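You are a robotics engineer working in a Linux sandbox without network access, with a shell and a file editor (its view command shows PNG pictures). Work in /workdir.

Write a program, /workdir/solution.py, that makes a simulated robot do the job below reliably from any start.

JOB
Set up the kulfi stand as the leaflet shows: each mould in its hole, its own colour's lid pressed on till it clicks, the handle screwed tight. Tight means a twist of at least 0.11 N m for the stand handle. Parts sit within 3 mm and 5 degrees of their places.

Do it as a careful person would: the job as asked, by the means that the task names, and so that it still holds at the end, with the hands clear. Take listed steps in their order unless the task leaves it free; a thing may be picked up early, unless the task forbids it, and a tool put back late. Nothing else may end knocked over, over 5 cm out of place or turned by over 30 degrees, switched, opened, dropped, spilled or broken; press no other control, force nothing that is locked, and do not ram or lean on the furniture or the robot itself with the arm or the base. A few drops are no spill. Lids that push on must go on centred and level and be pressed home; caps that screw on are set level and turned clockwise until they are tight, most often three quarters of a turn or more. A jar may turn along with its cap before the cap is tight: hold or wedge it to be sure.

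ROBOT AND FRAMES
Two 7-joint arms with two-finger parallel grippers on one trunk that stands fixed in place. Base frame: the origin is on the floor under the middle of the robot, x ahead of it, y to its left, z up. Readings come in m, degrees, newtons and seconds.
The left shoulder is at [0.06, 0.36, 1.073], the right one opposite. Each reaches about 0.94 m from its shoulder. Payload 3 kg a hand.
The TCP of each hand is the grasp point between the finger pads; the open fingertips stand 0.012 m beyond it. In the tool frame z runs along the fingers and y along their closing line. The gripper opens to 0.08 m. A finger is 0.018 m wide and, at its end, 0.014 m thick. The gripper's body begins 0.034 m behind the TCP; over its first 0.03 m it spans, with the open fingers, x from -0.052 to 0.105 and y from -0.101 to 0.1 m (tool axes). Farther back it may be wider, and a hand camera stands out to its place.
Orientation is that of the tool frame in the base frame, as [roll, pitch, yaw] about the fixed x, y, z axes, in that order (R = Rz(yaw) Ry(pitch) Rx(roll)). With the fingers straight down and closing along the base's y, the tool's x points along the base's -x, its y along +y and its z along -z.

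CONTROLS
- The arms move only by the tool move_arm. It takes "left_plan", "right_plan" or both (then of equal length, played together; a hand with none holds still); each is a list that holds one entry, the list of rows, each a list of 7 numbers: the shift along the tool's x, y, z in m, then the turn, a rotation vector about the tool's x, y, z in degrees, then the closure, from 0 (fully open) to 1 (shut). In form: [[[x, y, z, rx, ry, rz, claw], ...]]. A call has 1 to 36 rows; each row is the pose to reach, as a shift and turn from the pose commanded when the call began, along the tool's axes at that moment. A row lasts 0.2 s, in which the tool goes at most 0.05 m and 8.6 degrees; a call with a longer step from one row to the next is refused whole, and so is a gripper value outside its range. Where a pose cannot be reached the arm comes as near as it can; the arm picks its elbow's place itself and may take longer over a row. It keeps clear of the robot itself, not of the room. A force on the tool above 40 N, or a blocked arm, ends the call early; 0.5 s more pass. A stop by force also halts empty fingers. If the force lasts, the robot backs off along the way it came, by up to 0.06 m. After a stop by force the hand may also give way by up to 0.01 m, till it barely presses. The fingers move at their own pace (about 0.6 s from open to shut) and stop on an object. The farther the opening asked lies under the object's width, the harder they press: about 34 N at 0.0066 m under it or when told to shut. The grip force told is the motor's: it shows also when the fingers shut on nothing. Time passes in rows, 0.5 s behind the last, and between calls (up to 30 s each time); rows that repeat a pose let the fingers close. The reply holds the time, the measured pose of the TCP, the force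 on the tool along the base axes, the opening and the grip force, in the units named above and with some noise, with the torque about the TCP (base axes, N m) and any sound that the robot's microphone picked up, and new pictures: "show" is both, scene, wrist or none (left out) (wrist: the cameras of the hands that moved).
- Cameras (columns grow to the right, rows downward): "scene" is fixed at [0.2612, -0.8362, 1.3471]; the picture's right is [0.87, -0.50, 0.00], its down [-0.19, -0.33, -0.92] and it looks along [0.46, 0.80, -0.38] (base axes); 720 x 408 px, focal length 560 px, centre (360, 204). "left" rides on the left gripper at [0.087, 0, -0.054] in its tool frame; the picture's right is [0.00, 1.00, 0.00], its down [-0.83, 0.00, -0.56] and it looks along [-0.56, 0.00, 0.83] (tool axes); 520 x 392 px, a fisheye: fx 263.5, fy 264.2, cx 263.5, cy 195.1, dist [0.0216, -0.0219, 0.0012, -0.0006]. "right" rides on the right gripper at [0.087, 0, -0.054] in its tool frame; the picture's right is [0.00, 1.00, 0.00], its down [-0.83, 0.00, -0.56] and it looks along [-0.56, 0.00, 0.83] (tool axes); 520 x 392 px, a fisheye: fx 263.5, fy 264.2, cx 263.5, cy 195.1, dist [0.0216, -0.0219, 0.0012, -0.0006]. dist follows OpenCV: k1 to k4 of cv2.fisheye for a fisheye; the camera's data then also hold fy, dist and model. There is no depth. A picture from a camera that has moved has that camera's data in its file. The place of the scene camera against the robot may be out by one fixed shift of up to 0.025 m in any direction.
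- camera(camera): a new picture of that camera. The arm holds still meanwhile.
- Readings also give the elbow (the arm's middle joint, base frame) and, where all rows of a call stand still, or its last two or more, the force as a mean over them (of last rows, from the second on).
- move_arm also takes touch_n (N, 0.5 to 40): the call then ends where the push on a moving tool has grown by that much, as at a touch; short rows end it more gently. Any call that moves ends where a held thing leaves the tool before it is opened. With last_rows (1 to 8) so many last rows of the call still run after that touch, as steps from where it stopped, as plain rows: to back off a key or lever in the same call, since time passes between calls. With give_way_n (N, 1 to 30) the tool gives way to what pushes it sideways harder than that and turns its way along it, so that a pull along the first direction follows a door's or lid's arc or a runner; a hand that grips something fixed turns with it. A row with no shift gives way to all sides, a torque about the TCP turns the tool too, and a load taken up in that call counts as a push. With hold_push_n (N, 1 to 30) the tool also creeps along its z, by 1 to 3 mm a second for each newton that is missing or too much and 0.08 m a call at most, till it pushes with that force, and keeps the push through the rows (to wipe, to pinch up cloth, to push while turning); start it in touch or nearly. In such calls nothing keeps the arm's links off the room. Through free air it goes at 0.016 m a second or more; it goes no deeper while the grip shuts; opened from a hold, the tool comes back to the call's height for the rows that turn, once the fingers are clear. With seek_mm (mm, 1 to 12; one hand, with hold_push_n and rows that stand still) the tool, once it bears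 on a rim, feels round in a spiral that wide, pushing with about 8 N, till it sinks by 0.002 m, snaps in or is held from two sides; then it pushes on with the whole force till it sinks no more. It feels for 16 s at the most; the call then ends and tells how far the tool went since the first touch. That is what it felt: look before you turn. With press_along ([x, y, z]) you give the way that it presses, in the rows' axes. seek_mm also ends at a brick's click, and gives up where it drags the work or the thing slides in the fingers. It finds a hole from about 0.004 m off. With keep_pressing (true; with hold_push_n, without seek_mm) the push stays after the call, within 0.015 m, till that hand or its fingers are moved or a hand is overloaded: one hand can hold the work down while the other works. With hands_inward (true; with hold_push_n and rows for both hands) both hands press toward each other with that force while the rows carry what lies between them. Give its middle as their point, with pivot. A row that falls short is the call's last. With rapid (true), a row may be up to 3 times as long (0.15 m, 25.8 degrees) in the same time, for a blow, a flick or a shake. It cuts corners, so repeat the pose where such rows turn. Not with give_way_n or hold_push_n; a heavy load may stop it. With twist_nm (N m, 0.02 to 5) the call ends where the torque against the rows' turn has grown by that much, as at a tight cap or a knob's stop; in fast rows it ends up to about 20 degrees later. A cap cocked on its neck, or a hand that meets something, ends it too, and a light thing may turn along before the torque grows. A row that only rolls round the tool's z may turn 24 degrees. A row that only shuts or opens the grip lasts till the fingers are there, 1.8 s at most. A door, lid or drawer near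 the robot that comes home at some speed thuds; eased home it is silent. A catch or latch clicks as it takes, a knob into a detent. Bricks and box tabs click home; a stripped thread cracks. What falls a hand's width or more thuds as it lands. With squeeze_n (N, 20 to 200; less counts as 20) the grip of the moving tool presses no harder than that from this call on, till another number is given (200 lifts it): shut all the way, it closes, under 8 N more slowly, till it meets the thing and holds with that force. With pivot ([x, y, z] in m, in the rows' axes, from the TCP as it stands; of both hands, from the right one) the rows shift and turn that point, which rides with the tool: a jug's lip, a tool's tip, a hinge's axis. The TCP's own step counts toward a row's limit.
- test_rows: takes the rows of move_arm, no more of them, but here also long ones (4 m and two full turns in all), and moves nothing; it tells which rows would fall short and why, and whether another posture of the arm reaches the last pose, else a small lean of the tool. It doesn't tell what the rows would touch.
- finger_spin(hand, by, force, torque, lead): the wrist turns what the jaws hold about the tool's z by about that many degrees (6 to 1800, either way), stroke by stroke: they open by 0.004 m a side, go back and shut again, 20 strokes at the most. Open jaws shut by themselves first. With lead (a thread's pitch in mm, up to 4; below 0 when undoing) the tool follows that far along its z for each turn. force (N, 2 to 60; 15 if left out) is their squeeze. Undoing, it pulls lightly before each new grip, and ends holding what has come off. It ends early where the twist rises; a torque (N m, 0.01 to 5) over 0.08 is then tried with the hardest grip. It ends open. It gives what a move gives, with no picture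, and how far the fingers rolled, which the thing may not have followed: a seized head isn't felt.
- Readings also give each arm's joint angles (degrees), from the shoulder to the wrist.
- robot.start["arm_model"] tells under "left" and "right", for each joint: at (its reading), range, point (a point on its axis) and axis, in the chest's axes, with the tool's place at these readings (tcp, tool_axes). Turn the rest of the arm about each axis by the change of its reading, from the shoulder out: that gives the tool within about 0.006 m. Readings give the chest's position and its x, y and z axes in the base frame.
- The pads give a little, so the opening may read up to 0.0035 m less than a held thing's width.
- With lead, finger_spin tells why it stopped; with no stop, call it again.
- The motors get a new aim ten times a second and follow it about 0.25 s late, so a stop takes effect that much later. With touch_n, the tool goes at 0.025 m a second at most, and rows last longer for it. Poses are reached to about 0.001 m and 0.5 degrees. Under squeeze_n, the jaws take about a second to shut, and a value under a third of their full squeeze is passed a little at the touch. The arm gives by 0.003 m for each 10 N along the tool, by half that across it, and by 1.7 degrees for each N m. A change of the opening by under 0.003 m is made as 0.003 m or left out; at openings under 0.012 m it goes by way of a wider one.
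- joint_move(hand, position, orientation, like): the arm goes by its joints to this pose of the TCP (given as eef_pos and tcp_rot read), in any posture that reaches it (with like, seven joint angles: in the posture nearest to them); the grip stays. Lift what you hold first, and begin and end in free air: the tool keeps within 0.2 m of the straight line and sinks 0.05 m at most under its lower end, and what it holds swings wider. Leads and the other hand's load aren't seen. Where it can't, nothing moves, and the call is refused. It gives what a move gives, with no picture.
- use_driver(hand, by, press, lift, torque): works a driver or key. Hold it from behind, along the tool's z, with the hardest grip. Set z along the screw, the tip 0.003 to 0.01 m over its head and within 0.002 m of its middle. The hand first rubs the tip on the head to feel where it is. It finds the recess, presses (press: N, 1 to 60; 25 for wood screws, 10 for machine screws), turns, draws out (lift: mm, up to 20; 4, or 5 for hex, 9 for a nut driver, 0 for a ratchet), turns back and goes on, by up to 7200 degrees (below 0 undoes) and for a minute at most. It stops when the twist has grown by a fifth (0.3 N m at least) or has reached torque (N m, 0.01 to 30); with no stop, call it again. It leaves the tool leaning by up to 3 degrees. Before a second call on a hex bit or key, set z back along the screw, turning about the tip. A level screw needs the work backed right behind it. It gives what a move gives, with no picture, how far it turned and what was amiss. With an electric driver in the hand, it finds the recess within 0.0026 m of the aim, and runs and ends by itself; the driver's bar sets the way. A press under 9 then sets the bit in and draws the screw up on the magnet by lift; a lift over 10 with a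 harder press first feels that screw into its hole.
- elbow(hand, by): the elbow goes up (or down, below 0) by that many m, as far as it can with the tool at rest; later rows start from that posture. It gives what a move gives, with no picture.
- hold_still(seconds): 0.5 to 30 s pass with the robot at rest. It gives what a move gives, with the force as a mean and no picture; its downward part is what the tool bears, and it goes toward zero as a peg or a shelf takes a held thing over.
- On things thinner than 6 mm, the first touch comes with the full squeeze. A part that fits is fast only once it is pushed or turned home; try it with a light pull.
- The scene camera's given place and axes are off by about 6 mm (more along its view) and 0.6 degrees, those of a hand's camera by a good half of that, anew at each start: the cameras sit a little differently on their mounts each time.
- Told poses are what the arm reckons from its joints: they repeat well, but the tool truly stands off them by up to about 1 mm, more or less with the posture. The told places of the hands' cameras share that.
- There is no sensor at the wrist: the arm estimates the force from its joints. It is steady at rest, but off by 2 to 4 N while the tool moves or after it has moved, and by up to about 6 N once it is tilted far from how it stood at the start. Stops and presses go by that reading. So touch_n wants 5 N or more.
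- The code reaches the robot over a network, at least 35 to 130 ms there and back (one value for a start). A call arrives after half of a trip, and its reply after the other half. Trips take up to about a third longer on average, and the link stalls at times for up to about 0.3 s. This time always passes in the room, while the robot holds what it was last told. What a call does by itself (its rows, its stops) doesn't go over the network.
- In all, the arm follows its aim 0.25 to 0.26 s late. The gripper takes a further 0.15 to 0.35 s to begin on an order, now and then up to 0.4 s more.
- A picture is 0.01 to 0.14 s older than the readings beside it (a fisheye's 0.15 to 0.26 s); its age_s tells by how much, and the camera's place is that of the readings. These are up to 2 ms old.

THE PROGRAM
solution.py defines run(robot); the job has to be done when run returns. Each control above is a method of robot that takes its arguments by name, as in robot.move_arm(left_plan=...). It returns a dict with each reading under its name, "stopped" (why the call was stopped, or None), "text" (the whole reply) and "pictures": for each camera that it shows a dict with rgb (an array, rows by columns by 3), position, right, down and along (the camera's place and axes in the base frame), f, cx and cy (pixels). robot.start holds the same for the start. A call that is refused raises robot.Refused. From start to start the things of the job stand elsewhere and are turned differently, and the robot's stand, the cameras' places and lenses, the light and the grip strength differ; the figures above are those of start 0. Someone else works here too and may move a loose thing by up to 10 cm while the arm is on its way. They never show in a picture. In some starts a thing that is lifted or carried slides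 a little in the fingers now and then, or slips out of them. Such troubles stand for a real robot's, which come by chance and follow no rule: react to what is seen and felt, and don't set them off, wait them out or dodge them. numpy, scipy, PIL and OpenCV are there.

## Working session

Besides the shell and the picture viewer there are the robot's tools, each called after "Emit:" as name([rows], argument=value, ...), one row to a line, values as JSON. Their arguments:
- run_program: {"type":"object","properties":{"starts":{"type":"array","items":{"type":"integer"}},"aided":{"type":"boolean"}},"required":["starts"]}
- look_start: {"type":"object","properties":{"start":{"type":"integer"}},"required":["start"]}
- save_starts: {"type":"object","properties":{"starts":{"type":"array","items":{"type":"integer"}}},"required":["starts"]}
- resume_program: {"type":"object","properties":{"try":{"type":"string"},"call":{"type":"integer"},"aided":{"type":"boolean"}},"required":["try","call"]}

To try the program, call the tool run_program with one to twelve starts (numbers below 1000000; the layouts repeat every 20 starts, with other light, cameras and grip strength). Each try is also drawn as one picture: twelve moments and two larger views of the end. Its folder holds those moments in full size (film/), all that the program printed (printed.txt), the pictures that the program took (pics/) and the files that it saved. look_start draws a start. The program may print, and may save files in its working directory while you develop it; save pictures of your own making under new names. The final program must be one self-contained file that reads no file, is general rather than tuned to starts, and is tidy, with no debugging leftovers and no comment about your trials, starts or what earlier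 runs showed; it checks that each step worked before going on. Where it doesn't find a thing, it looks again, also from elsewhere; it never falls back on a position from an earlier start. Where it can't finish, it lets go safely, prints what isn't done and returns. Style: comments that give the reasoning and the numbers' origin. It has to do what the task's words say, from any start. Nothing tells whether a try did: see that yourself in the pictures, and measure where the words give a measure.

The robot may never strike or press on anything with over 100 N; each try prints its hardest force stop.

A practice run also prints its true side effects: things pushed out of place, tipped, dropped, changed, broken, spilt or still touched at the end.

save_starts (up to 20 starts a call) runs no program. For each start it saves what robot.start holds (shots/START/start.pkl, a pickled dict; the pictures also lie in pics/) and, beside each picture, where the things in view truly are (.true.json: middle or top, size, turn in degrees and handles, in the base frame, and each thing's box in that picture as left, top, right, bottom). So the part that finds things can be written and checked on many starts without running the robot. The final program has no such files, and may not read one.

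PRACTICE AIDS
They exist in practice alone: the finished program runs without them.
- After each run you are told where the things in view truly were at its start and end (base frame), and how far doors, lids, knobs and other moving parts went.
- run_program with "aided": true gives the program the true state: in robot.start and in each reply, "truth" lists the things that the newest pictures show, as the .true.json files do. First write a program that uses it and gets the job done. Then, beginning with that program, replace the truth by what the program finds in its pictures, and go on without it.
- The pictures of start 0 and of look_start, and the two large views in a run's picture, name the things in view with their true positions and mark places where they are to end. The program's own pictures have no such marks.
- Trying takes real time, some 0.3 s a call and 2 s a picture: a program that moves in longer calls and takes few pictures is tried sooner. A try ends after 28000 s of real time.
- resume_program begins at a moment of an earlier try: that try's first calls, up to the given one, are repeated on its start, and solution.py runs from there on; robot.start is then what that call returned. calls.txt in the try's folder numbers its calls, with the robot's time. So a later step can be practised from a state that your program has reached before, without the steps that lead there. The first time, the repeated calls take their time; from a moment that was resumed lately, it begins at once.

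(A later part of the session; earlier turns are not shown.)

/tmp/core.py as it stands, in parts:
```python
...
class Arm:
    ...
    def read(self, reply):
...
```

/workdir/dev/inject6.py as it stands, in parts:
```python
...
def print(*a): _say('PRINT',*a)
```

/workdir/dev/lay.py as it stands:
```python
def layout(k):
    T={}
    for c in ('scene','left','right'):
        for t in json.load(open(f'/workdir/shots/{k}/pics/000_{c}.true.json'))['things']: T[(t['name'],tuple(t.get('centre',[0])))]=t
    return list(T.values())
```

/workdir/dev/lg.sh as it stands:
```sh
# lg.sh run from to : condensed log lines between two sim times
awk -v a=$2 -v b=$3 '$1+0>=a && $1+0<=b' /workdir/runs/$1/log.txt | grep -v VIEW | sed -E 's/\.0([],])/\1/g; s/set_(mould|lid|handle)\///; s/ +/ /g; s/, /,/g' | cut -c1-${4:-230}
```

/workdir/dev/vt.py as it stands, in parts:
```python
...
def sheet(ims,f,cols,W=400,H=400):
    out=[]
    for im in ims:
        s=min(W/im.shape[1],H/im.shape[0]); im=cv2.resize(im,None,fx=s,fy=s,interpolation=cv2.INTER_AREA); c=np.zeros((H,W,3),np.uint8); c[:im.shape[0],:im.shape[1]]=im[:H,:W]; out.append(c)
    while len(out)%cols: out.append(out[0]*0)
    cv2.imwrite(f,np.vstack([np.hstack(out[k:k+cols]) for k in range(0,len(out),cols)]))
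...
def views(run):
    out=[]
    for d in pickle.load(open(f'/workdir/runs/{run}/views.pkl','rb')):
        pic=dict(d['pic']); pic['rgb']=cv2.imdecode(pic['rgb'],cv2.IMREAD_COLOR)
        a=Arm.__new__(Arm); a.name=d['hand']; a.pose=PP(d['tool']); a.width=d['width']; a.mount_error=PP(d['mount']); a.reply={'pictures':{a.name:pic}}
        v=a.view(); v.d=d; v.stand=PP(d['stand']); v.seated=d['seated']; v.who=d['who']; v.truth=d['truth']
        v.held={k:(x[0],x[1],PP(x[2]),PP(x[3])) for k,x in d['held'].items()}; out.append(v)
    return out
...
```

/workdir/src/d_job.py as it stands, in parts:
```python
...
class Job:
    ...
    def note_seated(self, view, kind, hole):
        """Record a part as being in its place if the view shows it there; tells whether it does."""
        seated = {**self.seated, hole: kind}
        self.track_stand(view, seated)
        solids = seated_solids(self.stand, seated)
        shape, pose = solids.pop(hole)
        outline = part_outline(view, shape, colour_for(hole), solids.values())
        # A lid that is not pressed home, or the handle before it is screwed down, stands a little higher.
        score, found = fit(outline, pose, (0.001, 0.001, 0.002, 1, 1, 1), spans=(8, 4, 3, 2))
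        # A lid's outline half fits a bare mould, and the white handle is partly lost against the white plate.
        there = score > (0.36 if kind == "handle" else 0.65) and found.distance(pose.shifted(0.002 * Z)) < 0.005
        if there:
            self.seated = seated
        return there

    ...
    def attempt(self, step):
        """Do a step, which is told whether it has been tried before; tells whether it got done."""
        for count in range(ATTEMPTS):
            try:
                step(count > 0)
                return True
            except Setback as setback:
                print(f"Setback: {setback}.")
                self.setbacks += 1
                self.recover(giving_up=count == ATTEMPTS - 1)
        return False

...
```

Emit:
run_program(starts=[840,842,843,846,849,851,853,855,857,858], aided=true)

```text
start 840: the program ran to its end; ended at 330 s after 100 calls; force stops 0; side effects: none; picture: runs/025_start840/film.png
truly, at the start (base frame, m): kulfi stand middle [0.744, -0.002, 0.907], turned -90.0 degrees; green kulfi mould middle [0.783, 0.31, 0.882], turned -88.0 degrees; orange kulfi mould middle [0.783, 0.23, 0.882], turned -88.0 degrees; pink kulfi mould middle [0.783, 0.15, 0.882], turned -88.0 degrees; green kulfi mould middle [0.772, -0.274, 0.882], turned -87.0 degrees; orange kulfi mould middle [0.772, -0.354, 0.882], turned -87.0 degrees; pink kulfi mould middle [0.772, -0.194, 0.882], turned -87.0 degrees; green mould lid middle [0.678, 0.15, 0.873], turned 180.0 degrees; orange mould lid middle [0.678, 0.31, 0.873], turned 180.0 degrees; pink mould lid middle [0.678, 0.23, 0.873], turned 180.0 degrees; green mould lid middle [0.668, -0.274, 0.873], turned -180.0 degrees; orange mould lid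 middle [0.668, -0.354, 0.873], turned -180.0 degrees; pink mould lid middle [0.668, -0.194, 0.873], turned -180.0 degrees; stand handle middle [0.764, -0.475, 0.902], turned -178.0 degrees; kitchen scale tare button middle [0.664, 0.425, 0.879], slid to -0.0 (shut 0.0, open 0.002); grey tray middle [0.73, -0.274, 0.866], turned -90.0 degrees
truly, at the end (base frame, m): kulfi stand middle [0.744, -0.002, 0.907], turned -90.0 degrees; green kulfi mould middle [0.783, 0.31, 0.882], turned -88.0 degrees; orange kulfi mould middle [0.783, 0.23, 0.882], turned -88.0 degrees; pink kulfi mould middle [0.783, 0.15, 0.882], turned -88.0 degrees; green kulfi mould middle [0.772, -0.274, 0.882], turned -87.0 degrees; orange kulfi mould middle [0.772, -0.354, 0.882], turned -87.0 degrees; pink kulfi mould middle [0.772, -0.194, 0.882], turned -87.0 degrees; green mould lid middle [0.678, 0.15, 0.873], turned 180.0 degrees; orange mould lid middle [0.678, 0.31, 0.873], turned 180.0 degrees; pink mould lid middle [0.678, 0.23, 0.873], turned 180.0 degrees; green mould lid middle [0.668, -0.274, 0.873], turned -180.0 degrees; orange mould lid middle [0.668, -0.354, 0.873], turned -180.0 degrees; pink mould lid middle [0.668, -0.194, 0.873], turned -180.0 degrees; stand handle middle [0.762, -0.42, 0.884], turned -178.0 degrees; grey tray middle [0.73, -0.274, 0.866], turned -90.0 degrees; kitchen scale tare button middle [0.664, 0.425, 0.879], slid to -0.0 (shut 0.0, open 0.002)
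truly, parts that move: kitchen scale tare button slides from 0 (shut) to 2 (open) mm: -0 at the start, -0 to -0 on the way, -0 at the end
handle on False

start 842: the program ran to its end; ended at 398 s after 116 calls; force stops 0; side effects: none; picture: runs/025_start842/film.png
truly, at the start (base frame, m): kulfi stand middle [0.62, -0.008, 0.907], turned -86.0 degrees; green kulfi mould middle [0.683, 0.31, 0.882], turned -88.0 degrees; orange kulfi mould middle [0.683, 0.23, 0.882], turned -88.0 degrees; pink kulfi mould middle [0.683, 0.15, 0.882], turned -88.0 degrees; green kulfi mould middle [0.676, -0.263, 0.882], turned -89.0 degrees; orange kulfi mould middle [0.673, -0.342, 0.882], turned -89.0 degrees; pink kulfi mould middle [0.679, -0.183, 0.882], turned -89.0 degrees; green mould lid middle [0.578, 0.15, 0.873], turned 180.0 degrees; orange mould lid middle [0.578, 0.31, 0.873], turned 180.0 degrees; pink mould lid middle [0.578, 0.23, 0.873], turned 180.0 degrees; green mould lid middle [0.571, -0.259, 0.873], turned 178.0 degrees; orange mould lid middle [0.569, -0.339, 0.873], turned 178.0 degrees; pink mould lid middle [0.574, -0.179, 0.873], turned 178.0 degrees; stand handle middle [0.65, -0.441, 0.902], turned -179.0 degrees; blue tray middle [0.64, 0.23, 0.866], turned -90.0 degrees; grey tray middle [0.633, -0.261, 0.866], turned -92.0 degrees
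truly, at the end (base frame, m): kulfi stand middle [0.62, -0.008, 0.907], turned -86.0 degrees; green kulfi mould middle [0.683, 0.31, 0.882], turned -88.0 degrees; orange kulfi mould middle [0.683, 0.23, 0.882], turned -88.0 degrees; pink kulfi mould middle [0.683, 0.15, 0.882], turned -88.0 degrees; green kulfi mould middle [0.676, -0.263, 0.882], turned -89.0 degrees; orange kulfi mould middle [0.673, -0.342, 0.882], turned -89.0 degrees; pink kulfi mould middle [0.679, -0.183, 0.882], turned -89.0 degrees; green mould lid middle [0.578, 0.15, 0.873], turned 180.0 degrees; orange mould lid middle [0.578, 0.31, 0.873], turned 180.0 degrees; pink mould lid middle [0.578, 0.23, 0.873], turned 180.0 degrees; green mould lid middle [0.571, -0.259, 0.873], turned 178.0 degrees; orange mould lid middle [0.569, -0.339, 0.873], turned 178.0 degrees; pink mould lid middle [0.574, -0.179, 0.873], turned 178.0 degrees; stand handle middle [0.593, -0.27, 0.889], turned 140.0 degrees; kitchen scale tare button middle [0.564, 0.425, 0.879], slid to -0.0 (shut 0.0, open 0.002); grey tray middle [0.633, -0.261, 0.866], turned -92.0 degrees
truly, parts that move: kitchen scale tare button slides from 0 (shut) to 2 (open) mm: -0 at the start, -0 to -0 on the way, -0 at the end
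handle on False

start 843: the program ran to its end; ended at 96 s after 40 calls; force stops 0; side effects: none; picture: runs/025_start843/film.png
truly, at the start (base frame, m): kulfi stand middle [0.682, -0.051, 0.907], turned -90.0 degrees; green kulfi mould middle [0.733, 0.26, 0.882], turned -88.0 degrees; orange kulfi mould middle [0.733, 0.18, 0.882], turned -88.0 degrees; pink kulfi mould middle [0.733, 0.1, 0.882], turned -88.0 degrees; green kulfi mould middle [0.732, -0.32, 0.882], turned -88.0 degrees; orange kulfi mould middle [0.732, -0.4, 0.882], turned -88.0 degrees; pink kulfi mould middle [0.732, -0.24, 0.882], turned -88.0 degrees; green mould lid middle [0.628, 0.1, 0.873], turned 180.0 degrees; orange mould lid middle [0.628, 0.26, 0.873], turned 180.0 degrees; pink mould lid middle [0.628, 0.18, 0.873], turned 180.0 degrees; green mould lid middle [0.628, -0.32, 0.873], turned 180.0 degrees; orange mould lid middle [0.628, -0.4, 0.873], turned 180.0 degrees; pink mould lid middle [0.628, -0.24, 0.873], turned 180.0 degrees; stand handle middle [0.685, -0.527, 0.902], turned 164.0 degrees; blue tray middle [0.69, 0.18, 0.866], turned -90.0 degrees; grey tray middle [0.69, -0.32, 0.866], turned -90.0 degrees
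truly, at the end (base frame, m): kulfi stand middle [0.681, -0.052, 0.907], turned -90.0 degrees; green kulfi mould middle [0.733, 0.26, 0.882], turned -88.0 degrees; orange kulfi mould middle [0.733, 0.18, 0.882], turned -88.0 degrees; pink kulfi mould middle [0.733, 0.1, 0.882], turned -88.0 degrees; green kulfi mould middle [0.732, -0.32, 0.882], turned -88.0 degrees; orange kulfi mould middle [0.732, -0.4, 0.882], turned -88.0 degrees; pink kulfi mould middle [0.732, -0.24, 0.882], turned -88.0 degrees; green mould lid middle [0.628, 0.1, 0.873], turned 180.0 degrees; orange mould lid middle [0.628, 0.26, 0.873], turned 180.0 degrees; pink mould lid middle [0.628, 0.18, 0.873], turned 180.0 degrees; green mould lid middle [0.628, -0.32, 0.873], turned 180.0 degrees; orange mould lid middle [0.628, -0.4, 0.873], turned 180.0 degrees; pink mould lid middle [0.628, -0.24, 0.873], turned 180.0 degrees; stand handle middle [0.681, -0.052, 0.983], turned -163.0 degrees; kulfi stand leaflet middle [0.905, -0.07, 0.993], turned -90.0 degrees; kitchen scale tare button middle [0.614, 0.375, 0.879], slid to -0.0 (shut 0.0, open 0.002)
truly, parts that move: kitchen scale tare button slides from 0 (shut) to 2 (open) mm: -0 at the start, -0 to -0 on the way, -0 at the end
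handle on True

start 846: the program ran to its end; ended at 93 s after 40 calls; force stops 0; side effects: none; picture: runs/025_start846/film.png
truly, at the start (base frame, m): kulfi stand middle [0.681, -0.074, 0.907], turned -86.0 degrees; green kulfi mould middle [0.731, 0.247, 0.882], turned -89.0 degrees; orange kulfi mould middle [0.73, 0.167, 0.882], turned -89.0 degrees; pink kulfi mould middle [0.728, 0.087, 0.882], turned -89.0 degrees; green kulfi mould middle [0.725, -0.318, 0.882], turned -91.0 degrees; orange kulfi mould middle [0.72, -0.398, 0.882], turned -91.0 degrees; pink kulfi mould middle [0.729, -0.238, 0.882], turned -91.0 degrees; green mould lid middle [0.624, 0.089, 0.873], turned 179.0 degrees; orange mould lid middle [0.627, 0.249, 0.873], turned 179.0 degrees; pink mould lid middle [0.625, 0.169, 0.873], turned 179.0 degrees; green mould lid middle [0.62, -0.312, 0.873], turned 177.0 degrees; orange mould lid middle [0.616, -0.392, 0.873], turned 177.0 degrees; pink mould lid middle [0.625, -0.232, 0.873], turned 177.0 degrees; stand handle middle [0.696, -0.498, 0.902], turned 170.0 degrees; grey tray middle [0.682, -0.316, 0.866], turned -93.0 degrees; kitchen scale tare button middle [0.614, 0.375, 0.879], slid to -0.0 (shut 0.0, open 0.002)
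truly, at the end (base frame, m): kulfi stand middle [0.682, -0.074, 0.907], turned -86.0 degrees; green kulfi mould middle [0.731, 0.247, 0.882], turned -89.0 degrees; orange kulfi mould middle [0.73, 0.167, 0.882], turned -89.0 degrees; pink kulfi mould middle [0.728, 0.087, 0.882], turned -89.0 degrees; green kulfi mould middle [0.725, -0.318, 0.882], turned -91.0 degrees; orange kulfi mould middle [0.72, -0.398, 0.882], turned -91.0 degrees; pink kulfi mould middle [0.729, -0.238, 0.882], turned -91.0 degrees; green mould lid middle [0.624, 0.089, 0.873], turned 179.0 degrees; orange mould lid middle [0.627, 0.249, 0.873], turned 179.0 degrees; pink mould lid middle [0.625, 0.169, 0.873], turned 179.0 degrees; green mould lid middle [0.62, -0.312, 0.873], turned 177.0 degrees; orange mould lid middle [0.616, -0.392, 0.873], turned 177.0 degrees; pink mould lid middle [0.625, -0.232, 0.873], turned 177.0 degrees; stand handle middle [0.682, -0.074, 0.983], turned -158.0 degrees; kulfi stand leaflet middle [0.905, -0.07, 0.993], turned -90.0 degrees; blue tray middle [0.687, 0.168, 0.866], turned -91.0 degrees
truly, parts that move: kitchen scale tare button slides from 0 (shut) to 2 (open) mm: -0 at the start, -0 to -0 on the way, -0 at the end
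handle on True

start 849: the program ran to its end; ended at 121 s after 48 calls; force stops 0; side effects: none; picture: runs/025_start849/film.png
truly, at the start (base frame, m): kulfi stand middle [0.627, -0.005, 0.907], turned -88.0 degrees; green kulfi mould middle [0.675, 0.316, 0.882], turned -86.0 degrees; orange kulfi mould middle [0.677, 0.236, 0.882], turned -86.0 degrees; pink kulfi mould middle [0.679, 0.157, 0.882], turned -86.0 degrees; green kulfi mould middle [0.674, -0.257, 0.882], turned -90.0 degrees; orange kulfi mould middle [0.67, -0.337, 0.882], turned -90.0 degrees; pink kulfi mould middle [0.678, -0.177, 0.882], turned -90.0 degrees; green mould lid middle [0.574, 0.154, 0.873], turned -179.0 degrees; orange mould lid middle [0.571, 0.314, 0.873], turned -179.0 degrees; pink mould lid middle [0.573, 0.234, 0.873], turned -179.0 degrees; green mould lid middle [0.57, -0.252, 0.873], turned 177.0 degrees; orange mould lid middle [0.566, -0.332, 0.873], turned 177.0 degrees; pink mould lid middle [0.574, -0.172, 0.873], turned 177.0 degrees; stand handle middle [0.667, -0.472, 0.902], turned -164.0 degrees; grey tray middle [0.632, -0.255, 0.866], turned -93.0 degrees; blue tray middle [0.635, 0.236, 0.866], turned -89.0 degrees
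truly, at the end (base frame, m): kulfi stand middle [0.626, -0.004, 0.907], turned -88.0 degrees; green kulfi mould middle [0.675, 0.316, 0.882], turned -86.0 degrees; orange kulfi mould middle [0.677, 0.236, 0.882], turned -86.0 degrees; pink kulfi mould middle [0.679, 0.157, 0.882], turned -86.0 degrees; green kulfi mould middle [0.674, -0.257, 0.882], turned -90.0 degrees; orange kulfi mould middle [0.67, -0.332, 0.882], turned -86.0 degrees; pink kulfi mould middle [0.678, -0.177, 0.882], turned -90.0 degrees; green mould lid middle [0.574, 0.154, 0.873], turned -179.0 degrees; orange mould lid middle [0.571, 0.314, 0.873], turned -179.0 degrees; pink mould lid middle [0.573, 0.234, 0.873], turned -179.0 degrees; green mould lid middle [0.57, -0.252, 0.873], turned 177.0 degrees; orange mould lid middle [0.563, -0.333, 0.873], turned 178.0 degrees; pink mould lid middle [0.574, -0.172, 0.873], turned 177.0 degrees; stand handle middle [0.626, -0.004, 0.983], turned -154.0 degrees; kulfi stand leaflet middle [0.855, -0.02, 0.993], turned -90.0 degrees; grey tray middle [0.632, -0.255, 0.866], turned -93.0 degrees
truly, parts that move: kitchen scale tare button slides from 0 (shut) to 2 (open) mm: -0 at the start, -0 to -0 on the way, -0 at the end
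handle on True

start 851: the program ran to its end; ended at 259 s after 114 calls; force stops 0; side effects: none; picture: runs/025_start851/film.png
truly, at the start (base frame, m): kulfi stand middle [0.679, -0.062, 0.907], turned -83.0 degrees; green kulfi mould middle [0.716, 0.267, 0.882], turned -86.0 degrees; orange kulfi mould middle [0.718, 0.187, 0.882], turned -86.0 degrees; pink kulfi mould middle [0.719, 0.107, 0.882], turned -86.0 degrees; green kulfi mould middle [0.732, -0.32, 0.882], turned -88.0 degrees; orange kulfi mould middle [0.732, -0.4, 0.882], turned -88.0 degrees; pink kulfi mould middle [0.732, -0.24, 0.882], turned -88.0 degrees; green mould lid middle [0.615, 0.105, 0.873], turned -179.0 degrees; orange mould lid middle [0.612, 0.265, 0.873], turned -179.0 degrees; pink mould lid middle [0.613, 0.185, 0.873], turned -179.0 degrees; green mould lid middle [0.628, -0.32, 0.873], turned 180.0 degrees; orange mould lid middle [0.628, -0.4, 0.873], turned 180.0 degrees; pink mould lid middle [0.628, -0.24, 0.873], turned 180.0 degrees; stand handle middle [0.666, -0.522, 0.902], turned -148.0 degrees; grey tray middle [0.69, -0.32, 0.866], turned -90.0 degrees; handle holder middle [0.666, -0.522, 0.869], turned -58.0 degrees
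truly, at the end (base frame, m): kulfi stand middle [0.679, -0.062, 0.907], turned -83.0 degrees; green kulfi mould middle [0.716, 0.267, 0.882], turned -86.0 degrees; orange kulfi mould middle [0.718, 0.187, 0.882], turned -86.0 degrees; pink kulfi mould middle [0.719, 0.107, 0.882], turned -86.0 degrees; green kulfi mould middle [0.732, -0.32, 0.882], turned -88.0 degrees; orange kulfi mould middle [0.732, -0.4, 0.882], turned -88.0 degrees; pink kulfi mould middle [0.732, -0.24, 0.882], turned -88.0 degrees; green mould lid middle [0.615, 0.105, 0.873], turned -179.0 degrees; orange mould lid middle [0.612, 0.265, 0.873], turned -179.0 degrees; pink mould lid middle [0.613, 0.185, 0.873], turned -179.0 degrees; green mould lid middle [0.628, -0.32, 0.873], turned 180.0 degrees; orange mould lid middle [0.628, -0.4, 0.873], turned 180.0 degrees; pink mould lid middle [0.628, -0.24, 0.873], turned 180.0 degrees; stand handle middle [0.731, -0.084, 0.902], turned -160.0 degrees; blue tray middle [0.675, 0.186, 0.866], turned -89.0 degrees; kitchen scale tare button middle [0.614, 0.375, 0.879], slid to -0.0 (shut 0.0, open 0.002)
truly, parts that move: kitchen scale tare button slides from 0 (shut) to 2 (open) mm: -0 at the start, -0 to -0 on the way, -0 at the end
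handle on False

start 853: the program ran to its end; ended at 89 s after 38 calls; force stops 0; side effects: none; picture: runs/025_start853/film.png
truly, at the start (base frame, m): kulfi stand middle [0.636, -0.032, 0.907], turned -89.0 degrees; green kulfi mould middle [0.683, 0.31, 0.882], turned -88.0 degrees; orange kulfi mould middle [0.683, 0.23, 0.882], turned -88.0 degrees; pink kulfi mould middle [0.683, 0.15, 0.882], turned -88.0 degrees; green kulfi mould middle [0.682, -0.27, 0.882], turned -88.0 degrees; orange kulfi mould middle [0.682, -0.35, 0.882], turned -88.0 degrees; pink kulfi mould middle [0.682, -0.19, 0.882], turned -88.0 degrees; green mould lid middle [0.578, 0.15, 0.873], turned 180.0 degrees; orange mould lid middle [0.578, 0.31, 0.873], turned 180.0 degrees; pink mould lid middle [0.578, 0.23, 0.873], turned 180.0 degrees; green mould lid middle [0.578, -0.27, 0.873], turned 180.0 degrees; orange mould lid middle [0.578, -0.35, 0.873], turned 180.0 degrees; pink mould lid middle [0.578, -0.19, 0.873], turned 180.0 degrees; stand handle middle [0.628, -0.478, 0.902], turned -177.0 degrees; blue tray middle [0.64, 0.23, 0.866], turned -90.0 degrees; kitchen scale tare button middle [0.564, 0.425, 0.879], slid to -0.0 (shut 0.0, open 0.002)
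truly, at the end (base frame, m): kulfi stand middle [0.636, -0.032, 0.907], turned -89.0 degrees; green kulfi mould middle [0.683, 0.31, 0.882], turned -88.0 degrees; orange kulfi mould middle [0.683, 0.23, 0.882], turned -88.0 degrees; pink kulfi mould middle [0.683, 0.15, 0.882], turned -88.0 degrees; green kulfi mould middle [0.682, -0.27, 0.882], turned -88.0 degrees; orange kulfi mould middle [0.682, -0.35, 0.882], turned -88.0 degrees; pink kulfi mould middle [0.682, -0.19, 0.882], turned -88.0 degrees; green mould lid middle [0.578, 0.15, 0.873], turned 180.0 degrees; orange mould lid middle [0.578, 0.31, 0.873], turned 180.0 degrees; pink mould lid middle [0.578, 0.23, 0.873], turned 180.0 degrees; green mould lid middle [0.578, -0.27, 0.873], turned 180.0 degrees; orange mould lid middle [0.578, -0.35, 0.873], turned 180.0 degrees; pink mould lid middle [0.578, -0.19, 0.873], turned 180.0 degrees; stand handle middle [0.636, -0.032, 0.983], turned -147.0 degrees; kulfi stand leaflet middle [0.855, -0.02, 0.993], turned -90.0 degrees; blue tray middle [0.64, 0.23, 0.866], turned -90.0 degrees
truly, parts that move: kitchen scale tare button slides from 0 (shut) to 2 (open) mm: -0 at the start, -0 to -0 on the way, -0 at the end
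handle on True

start 855: the program ran to its end; ended at 166 s after 60 calls; force stops 0; side effects: none; picture: runs/025_start855/film.png
truly, at the start (base frame, m): kulfi stand middle [0.63, -0.02, 0.907], turned -87.0 degrees; green kulfi mould middle [0.67, 0.295, 0.882], turned -88.0 degrees; orange kulfi mould middle [0.669, 0.215, 0.882], turned -88.0 degrees; pink kulfi mould middle [0.668, 0.135, 0.882], turned -88.0 degrees; green kulfi mould middle [0.68, -0.281, 0.882], turned -87.0 degrees; orange kulfi mould middle [0.681, -0.36, 0.882], turned -87.0 degrees; pink kulfi mould middle [0.68, -0.201, 0.882], turned -87.0 degrees; green mould lid middle [0.563, 0.137, 0.873], turned 179.0 degrees; orange mould lid middle [0.566, 0.297, 0.873], turned 179.0 degrees; pink mould lid middle [0.564, 0.217, 0.873], turned 179.0 degrees; green mould lid middle [0.576, -0.281, 0.873], turned -180.0 degrees; orange mould lid middle [0.576, -0.361, 0.873], turned -180.0 degrees; pink mould lid middle [0.575, -0.201, 0.873], turned -180.0 degrees; stand handle middle [0.673, -0.481, 0.902], turned -173.0 degrees; grey tray middle [0.638, -0.281, 0.866], turned -90.0 degrees; blue tray middle [0.626, 0.216, 0.866], turned -91.0 degrees
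truly, at the end (base frame, m): kulfi stand middle [0.63, -0.021, 0.907], turned -87.0 degrees; green kulfi mould middle [0.67, 0.295, 0.882], turned -88.0 degrees; orange kulfi mould middle [0.669, 0.215, 0.882], turned -88.0 degrees; pink kulfi mould middle [0.668, 0.135, 0.882], turned -88.0 degrees; green kulfi mould middle [0.68, -0.281, 0.882], turned -87.0 degrees; orange kulfi mould middle [0.686, -0.363, 0.882], turned -99.0 degrees; pink kulfi mould middle [0.68, -0.201, 0.882], turned -87.0 degrees; green mould lid middle [0.563, 0.137, 0.873], turned 179.0 degrees; orange mould lid middle [0.566, 0.297, 0.873], turned 179.0 degrees; pink mould lid middle [0.564, 0.217, 0.873], turned 179.0 degrees; green mould lid middle [0.576, -0.281, 0.873], turned -180.0 degrees; orange mould lid middle [0.574, -0.362, 0.873], turned 179.0 degrees; pink mould lid middle [0.575, -0.201, 0.873], turned -180.0 degrees; stand handle middle [0.63, -0.021, 0.983], turned 10.0 degrees; kulfi stand leaflet middle [0.855, -0.02, 0.993], turned -90.0 degrees; grey tray middle [0.638, -0.281, 0.866], turned -90.0 degrees
truly, parts that move: kitchen scale tare button slides from 0 (shut) to 2 (open) mm: -0 at the start, -0 to -0 on the way, -0 at the end
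handle on True

start 857: the program ran to its end; ended at 91 s after 38 calls; force stops 0; side effects: none; picture: runs/025_start857/film.png
truly, at the start (base frame, m): kulfi stand middle [0.633, 0.074, 0.907], turned -81.0 degrees; green kulfi mould middle [0.672, 0.417, 0.882], turned -86.0 degrees; orange kulfi mould middle [0.675, 0.337, 0.882], turned -86.0 degrees; pink kulfi mould middle [0.678, 0.257, 0.882], turned -86.0 degrees; green kulfi mould middle [0.679, -0.182, 0.882], turned -86.0 degrees; orange kulfi mould middle [0.681, -0.262, 0.882], turned -86.0 degrees; pink kulfi mould middle [0.677, -0.102, 0.882], turned -86.0 degrees; green mould lid middle [0.573, 0.253, 0.873], turned -178.0 degrees; orange mould lid middle [0.568, 0.413, 0.873], turned -178.0 degrees; pink mould lid middle [0.571, 0.333, 0.873], turned -178.0 degrees; green mould lid middle [0.575, -0.184, 0.873], turned -179.0 degrees; orange mould lid middle [0.577, -0.264, 0.873], turned -179.0 degrees; pink mould lid middle [0.573, -0.104, 0.873], turned -179.0 degrees; stand handle middle [0.605, -0.361, 0.902], turned 180.0 degrees; blue tray middle [0.633, 0.335, 0.866], turned -88.0 degrees; kitchen scale tare button middle [0.564, 0.525, 0.879], slid to -0.0 (shut 0.0, open 0.002)
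truly, at the end (base frame, m): kulfi stand middle [0.633, 0.074, 0.907], turned -81.0 degrees; green kulfi mould middle [0.672, 0.417, 0.882], turned -86.0 degrees; orange kulfi mould middle [0.675, 0.337, 0.882], turned -86.0 degrees; pink kulfi mould middle [0.678, 0.257, 0.882], turned -86.0 degrees; green kulfi mould middle [0.679, -0.182, 0.882], turned -86.0 degrees; orange kulfi mould middle [0.681, -0.262, 0.882], turned -86.0 degrees; pink kulfi mould middle [0.677, -0.102, 0.882], turned -86.0 degrees; green mould lid middle [0.573, 0.253, 0.873], turned -178.0 degrees; orange mould lid middle [0.568, 0.413, 0.873], turned -178.0 degrees; pink mould lid middle [0.571, 0.333, 0.873], turned -178.0 degrees; green mould lid middle [0.575, -0.184, 0.873], turned -179.0 degrees; orange mould lid middle [0.577, -0.264, 0.873], turned -179.0 degrees; pink mould lid middle [0.573, -0.104, 0.873], turned -179.0 degrees; stand handle middle [0.633, 0.074, 0.983], turned -144.0 degrees; kulfi stand leaflet middle [0.855, 0.08, 0.993], turned -90.0 degrees; blue tray middle [0.633, 0.335, 0.866], turned -88.0 degrees
truly, parts that move: kitchen scale tare button slides from 0 (shut) to 2 (open) mm: -0 at the start, -0 to -0 on the way, -0 at the end
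handle on True

start 858: the program ran to its end; ended at 99 s after 41 calls; force stops 0; side effects: none; picture: runs/025_start858/film.png
truly, at the start (base frame, m): kulfi stand middle [0.623, -0.121, 0.907], turned -88.0 degrees; green kulfi mould middle [0.675, 0.22, 0.882], turned -86.0 degrees; orange kulfi mould middle [0.678, 0.14, 0.882], turned -86.0 degrees; pink kulfi mould middle [0.68, 0.06, 0.882], turned -86.0 degrees; green kulfi mould middle [0.682, -0.37, 0.882], turned -88.0 degrees; orange kulfi mould middle [0.682, -0.45, 0.882], turned -88.0 degrees; pink kulfi mould middle [0.682, -0.29, 0.882], turned -88.0 degrees; green mould lid middle [0.576, 0.056, 0.873], turned -178.0 degrees; orange mould lid middle [0.571, 0.216, 0.873], turned -178.0 degrees; pink mould lid middle [0.573, 0.136, 0.873], turned -178.0 degrees; green mould lid middle [0.578, -0.37, 0.873], turned 180.0 degrees; orange mould lid middle [0.578, -0.45, 0.873], turned 180.0 degrees; pink mould lid middle [0.578, -0.29, 0.873], turned -180.0 degrees; stand handle middle [0.627, -0.572, 0.902], turned -153.0 degrees; grey tray middle [0.64, -0.37, 0.866], turned -90.0 degrees; handle holder middle [0.627, -0.572, 0.869], turned -63.0 degrees
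truly, at the end (base frame, m): kulfi stand middle [0.624, -0.121, 0.907], turned -88.0 degrees; green kulfi mould middle [0.675, 0.22, 0.882], turned -86.0 degrees; orange kulfi mould middle [0.678, 0.14, 0.882], turned -86.0 degrees; pink kulfi mould middle [0.68, 0.06, 0.882], turned -86.0 degrees; green kulfi mould middle [0.682, -0.37, 0.882], turned -88.0 degrees; orange kulfi mould middle [0.682, -0.45, 0.882], turned -88.0 degrees; pink kulfi mould middle [0.682, -0.29, 0.882], turned -88.0 degrees; green mould lid middle [0.576, 0.056, 0.873], turned -178.0 degrees; orange mould lid middle [0.571, 0.216, 0.873], turned -178.0 degrees; pink mould lid middle [0.573, 0.136, 0.873], turned -178.0 degrees; green mould lid middle [0.578, -0.37, 0.873], turned -180.0 degrees; orange mould lid middle [0.578, -0.45, 0.873], turned 180.0 degrees; pink mould lid middle [0.578, -0.29, 0.873], turned -180.0 degrees; stand handle middle [0.617, -0.123, 0.981], turned -113.0 degrees; kulfi stand leaflet middle [0.855, -0.12, 0.993], turned -90.0 degrees; blue tray middle [0.635, 0.138, 0.866], turned -88.0 degrees
truly, parts that move: kitchen scale tare button slides from 0 (shut) to 2 (open) mm: -0 at the start, -0 to -0 on the way, -0 at the end
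handle on True
```

```bash
cd /workdir && for s in 840 842 843 846 849 851 853 855 857 858; do echo -n "== $s"; grep PRINT runs/025_start$s/log.txt | grep -v 'slipped out\|Not done' | sed -E 's/#[0-9]+ PRINT //; s/Setback: //; s/\.0//g; s/ white handle//' | tr '\n' ';' | tr -s ' '; echo; done; sh dev/lg.sh 025_start858 45 100 230 | grep -v 'park\|survey\|withdraw'
cat > /tmp/nr.py <<'E'
exec(open('/workdir/dev/vt.py').read())
ims=[]
for run,w,n in (('025_start840','survey',[3]),('025_start840','loose_parts',[1,3]),('025_start842','survey',[3]),('025_start858','',[-1,-2])):
    V=views(run)
    vs=[v for v in V if w in v.who]
    for k in n:
        if k<len(vs): ims.append(vs[k].picture['rgb'][::-1,::-1,::-1]); print(run,vs[k].d['call'],vs[k].who,[t.get('tilt') for t in vs[k].truth if t['name']=='stand handle'])
sheet(ims,'/workdir/v/nr.png',3,520,392)
E
python3 /tmp/nr.py
```

```text
== 840 45.7 INJECT [-1, 18, 128]; 123.5 the is not clear from close by.; 192.9 the is not clear from close by.; 260.8 the is not clear from close by.; 329.9 the is not clear from close by.;
== 842 47 INJECT [-12, 177, 128]; 83.2 the is no longer where it was.; 196.1 the is not clear from close by.; 296.8 the is not clear from close by.; 398.2 the is not clear from close by.;
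== 843 46.8 INJECT [-1, 163, 128];
== 846 44.9 INJECT [-4, 125, 128];
== 849 46.1 INJECT [-10, 113, 128];
== 851 45.7 INJECT [5, 165, 128]; 97.5 the does not sit in its place.; 140.7 no loose was found.; 218.2 no loose was found.; 258.6 no loose was found.;
== 853 45.6 INJECT [-0, -0, 102];
== 855 48 INJECT [-17, 190, 128]; 91.6 the right hand met something over the.;
== 857 46.4 INJECT [-0, 0, 105];
== 858 46.4 INJECT [-3, 254, 128];
 46.4 #19 r _work/seat_handle/lower_on/line_up 10 [624.8,-318.6,1059.4] [-179.9,9.7,-165.9] w 0.0308 F [-0.2,-2,-0.5] T 0.11 q [20,-1,-16,124,2,47,-11] miss [-0.2,0.4,-0.6]
 46.4 #19 PRINT INJECT white handle [-3,254,128]
 47.8 #20 r _work/seat_handle/lower_on/line_up 2 [625.2,-319.1,1059.5] [-179.9,9.8,-165.9] w 0.0429 F [-0.4,-0.9,0.3] T 0.14 q [20,-1,-16,124,2,47,-12] heard: thud
 49.3 #21 r _work/seat_handle/lower_on/line_up 2 [625.2,-319.1,1059.5] [-179.9,9.8,-165.9] w 0.0 F [-0.4,-1,0.2] T 0.16 q [20,-1,-16,124,2,47,-12]
 54.3 #22 r _work/seat_handle/lower_on/line_up 22 [622.3,-121.9,1054.6] [-179.9,10,-155.2] w 0.0 F [-1.5,-1.7,-0.4] T 0.09 q [26,7,-4,115,1,48,-2]
 54.3 #22 PRINT Setback: the white handle slipped out of the right hand.
 60.0 #25 r _work/look_at_place 10 [622.9,-122.3,1085.8] [-179.8,9.7,-157.2] w 0.0494 F [-1.5,-0.1,-0.2] T 0.22 q [29,5,-6,112,0,53,-0] miss [-0,-0.2,-1.2]
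 60.0 #25 STAND q 0.82 moved 0.5 err [0.2,-1.5,-0] tilt 0.0/0 yaw 32.2
 60.0 #25 SEATED None handle False q 0.02 [0.3,-1,-0.3]
 68.7 #28 LOOSE [('mp',[724,60,889]),('mo',[721,140,888]),('mg',[718,220,888]),('lp',[574,135,882]),('lo',[571,216,881]),('lg',[575,56,881]),('mo',[726,-451,889]),('mg',[726,-371,889]),('lp',[578,-290,882]),('lp',[726,-283,882]),(
 68.7 #28 PICK right handle white merit 12.0 [0,-10,0] [623.8,-320,939.5] [0,-0,1] err [-0.2,-1,1] tilt 0.0/0
 73.3 #29 r _work/pick/close_in/measure_loose 4 [611.3,-320.5,1060.1] [180,10,-179.8] w 0.0794 F [-2.8,-1,1.1] T 0.1 q [21,-3,-17,127,-2,46,6] miss [-0.4,-0.5,0.1]
 76.8 #30 r _work/pick/close_in/measure_loose 4 {'touch_n': 10} [615,-370.1,1020.7] [179.9,10,-179.7] w 0.0794 F [-1.8,-0.9,-0.3] T 0.17 q [18,0,-19,129,1,41,-2] miss [-0.3,-0.2,-0.1]
 80.0 #31 r _work/pick/close_in/measure_loose 4 {'touch_n': 10} [612.1,-320.1,1000.3] [179.9,10,179.8] w 0.0794 F [-2.6,-2.4,-1.4] T 0.3 q [21,2,-16,131,-0,38,5] miss [0.4,-0.1,-0.5]
 80.0 #31 PICK right handle white merit 12.0 [0,-10,0] [624.8,-319.6,938.4] [-0.01,0.02,1] err [1.2,-1.5,-0.1] tilt 1.4/0
 81.4 #32 r _work/pick 1 [616.5,-320.3,980.1] [179.9,10,179.7] w 0.0494 F [-1.9,-2.8,0.9] T 0.27 q [20,4,-16,131,1,35,4] miss [0.3,-0.5,0.1]
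 84.2 #33 r _work/pick 11 {'touch_n': 10} [625,-319.6,930.9] [179.9,10,179.7] w 0.0494 F [-0.8,-0.9,0.8] T 0.05 q [20,11,-15,131,4,29,1] miss [0.1,0.2,0.2]
 85.5 #34 r _work/pick 2 {'squeeze_n': 200} [625,-319.4,931] [-179.7,10.3,-179.7] w 0.0302 F [-1.7,-1.5,0.4] T 0.07 q [20,11,-15,131,4,28,2]
 86.7 #35 r _work/pick 3 [624.9,-319.6,960.5] [-179.7,10.3,-179.7] w 0.0302 F [-1.5,-0.2,-2.2] T 0.27 q [20,8,-16,130,2,32,3] miss [-0,0.1,-0.3]
 86.7 #35 PLACE right handle None merit 12.0 [25,-10,0] tilt 0
 89.5 #36 r _work/seat_handle/lower_on/line_up 11 [623.9,-122.4,1054.3] [179.8,9.7,-155] w 0.0302 F [-2.4,-2.4,-0.9] T 0.12 q [28,7,-5,115,2,48,-3] miss [0.5,0,-0.3]
 89.5 #36 HELD handle q 0.63 change [2.7,-0.9,3.3] [0.5,-12.7,-0.1] | fit err [6.8,1.2,-3.6] tilt 12.9/1 | prior err [0.8,-0.3,-0.8] tilt 0.2/1 
 89.5 #36 STAND q 0.77 moved 0.7 err [-0.1,-0.9,-0] tilt 0.0/0 yaw 32.2
 89.5 #36 PLACE right handle None merit 12.0 [25,3,1] tilt 0
 91.3 #37 r _work/seat_handle/lower_on/line_up 4 [623.7,-120.7,1058.2] [179.7,-3,-155] w 0.0302 F [-2,-3.1,-0.5] T -0.01 q [28,13,-5,102,1,67,-3] miss [-0.2,-0.2,0.3]
 91.3 #37 HELD handle q 0.44 change [2.7,0.4,4.6] [1.1,-14.5,-0.1] | fit err [11.9,3.3,-8.4] tilt 14.8/13 | prior err [5.9,0.8,-5.2] tilt 0.3/13 kept
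 91.3 #37 STAND q 0.84 moved 0.3 err [-0.1,-1.1,-0] tilt 0.0/0 yaw 32.3
 93.4 #38 r _work/seat_handle/lower_on 2 [624.4,-120.9,1034.5] [179.3,-3.6,-155] w 0.0302 F [-0.9,-1.1,-0.7] T -0.06 q [31,15,-9,104,3,65,-4] miss [0.6,-0.2,-0.4]
 96.2 #39 r _work/seat_handle/lower_on 10 {'touch_n': 7} [623.6,-120.5,1009.4] [179.8,-3.1,-155] w 0.0302 F [-2.2,-0.7,0.8] T -0.01 q [31,16,-8,106,3,61,-4] stopped in row 10 (right hand): the force on the tool changed by as much 
 97.5 #40 r _work 2 [623.6,-120.4,1009.4] [179.8,-3.1,-155] w 0.0502 F [-1.6,-0.5,0.4] T -0.02 q [31,16,-8,106,3,61,-4]
 99.1 #41 r _work 5 [623.4,-121.4,1084.2] [179.8,-3.1,-155] w 0.0502 F [0.4,-0.9,-0.8] T -0.17 q [30,12,-8,100,2,71,-3] miss [-0.2,-0.9,-0.2]
 99.1 #41 STAND q 0.85 moved 1.5 err [0.2,-0.3,-0] tilt 0.0/0 yaw 32.3
 99.1 #41 SEATED None handle True q 0.52 [-0.1,-0.2,-1.6]
 99.1 #41 PRINT Not done: rest.
025_start840 28 _work/survey [78]
025_start840 33 _work/pick/close_in/loose_parts [78]
025_start840 38 _work/pick/close_in/loose_parts [78]
025_start842 28 _work/survey [69]
025_start858 41 _work [14]
025_start858 37 _work/seat_handle/lower_on/line_up [13]
```

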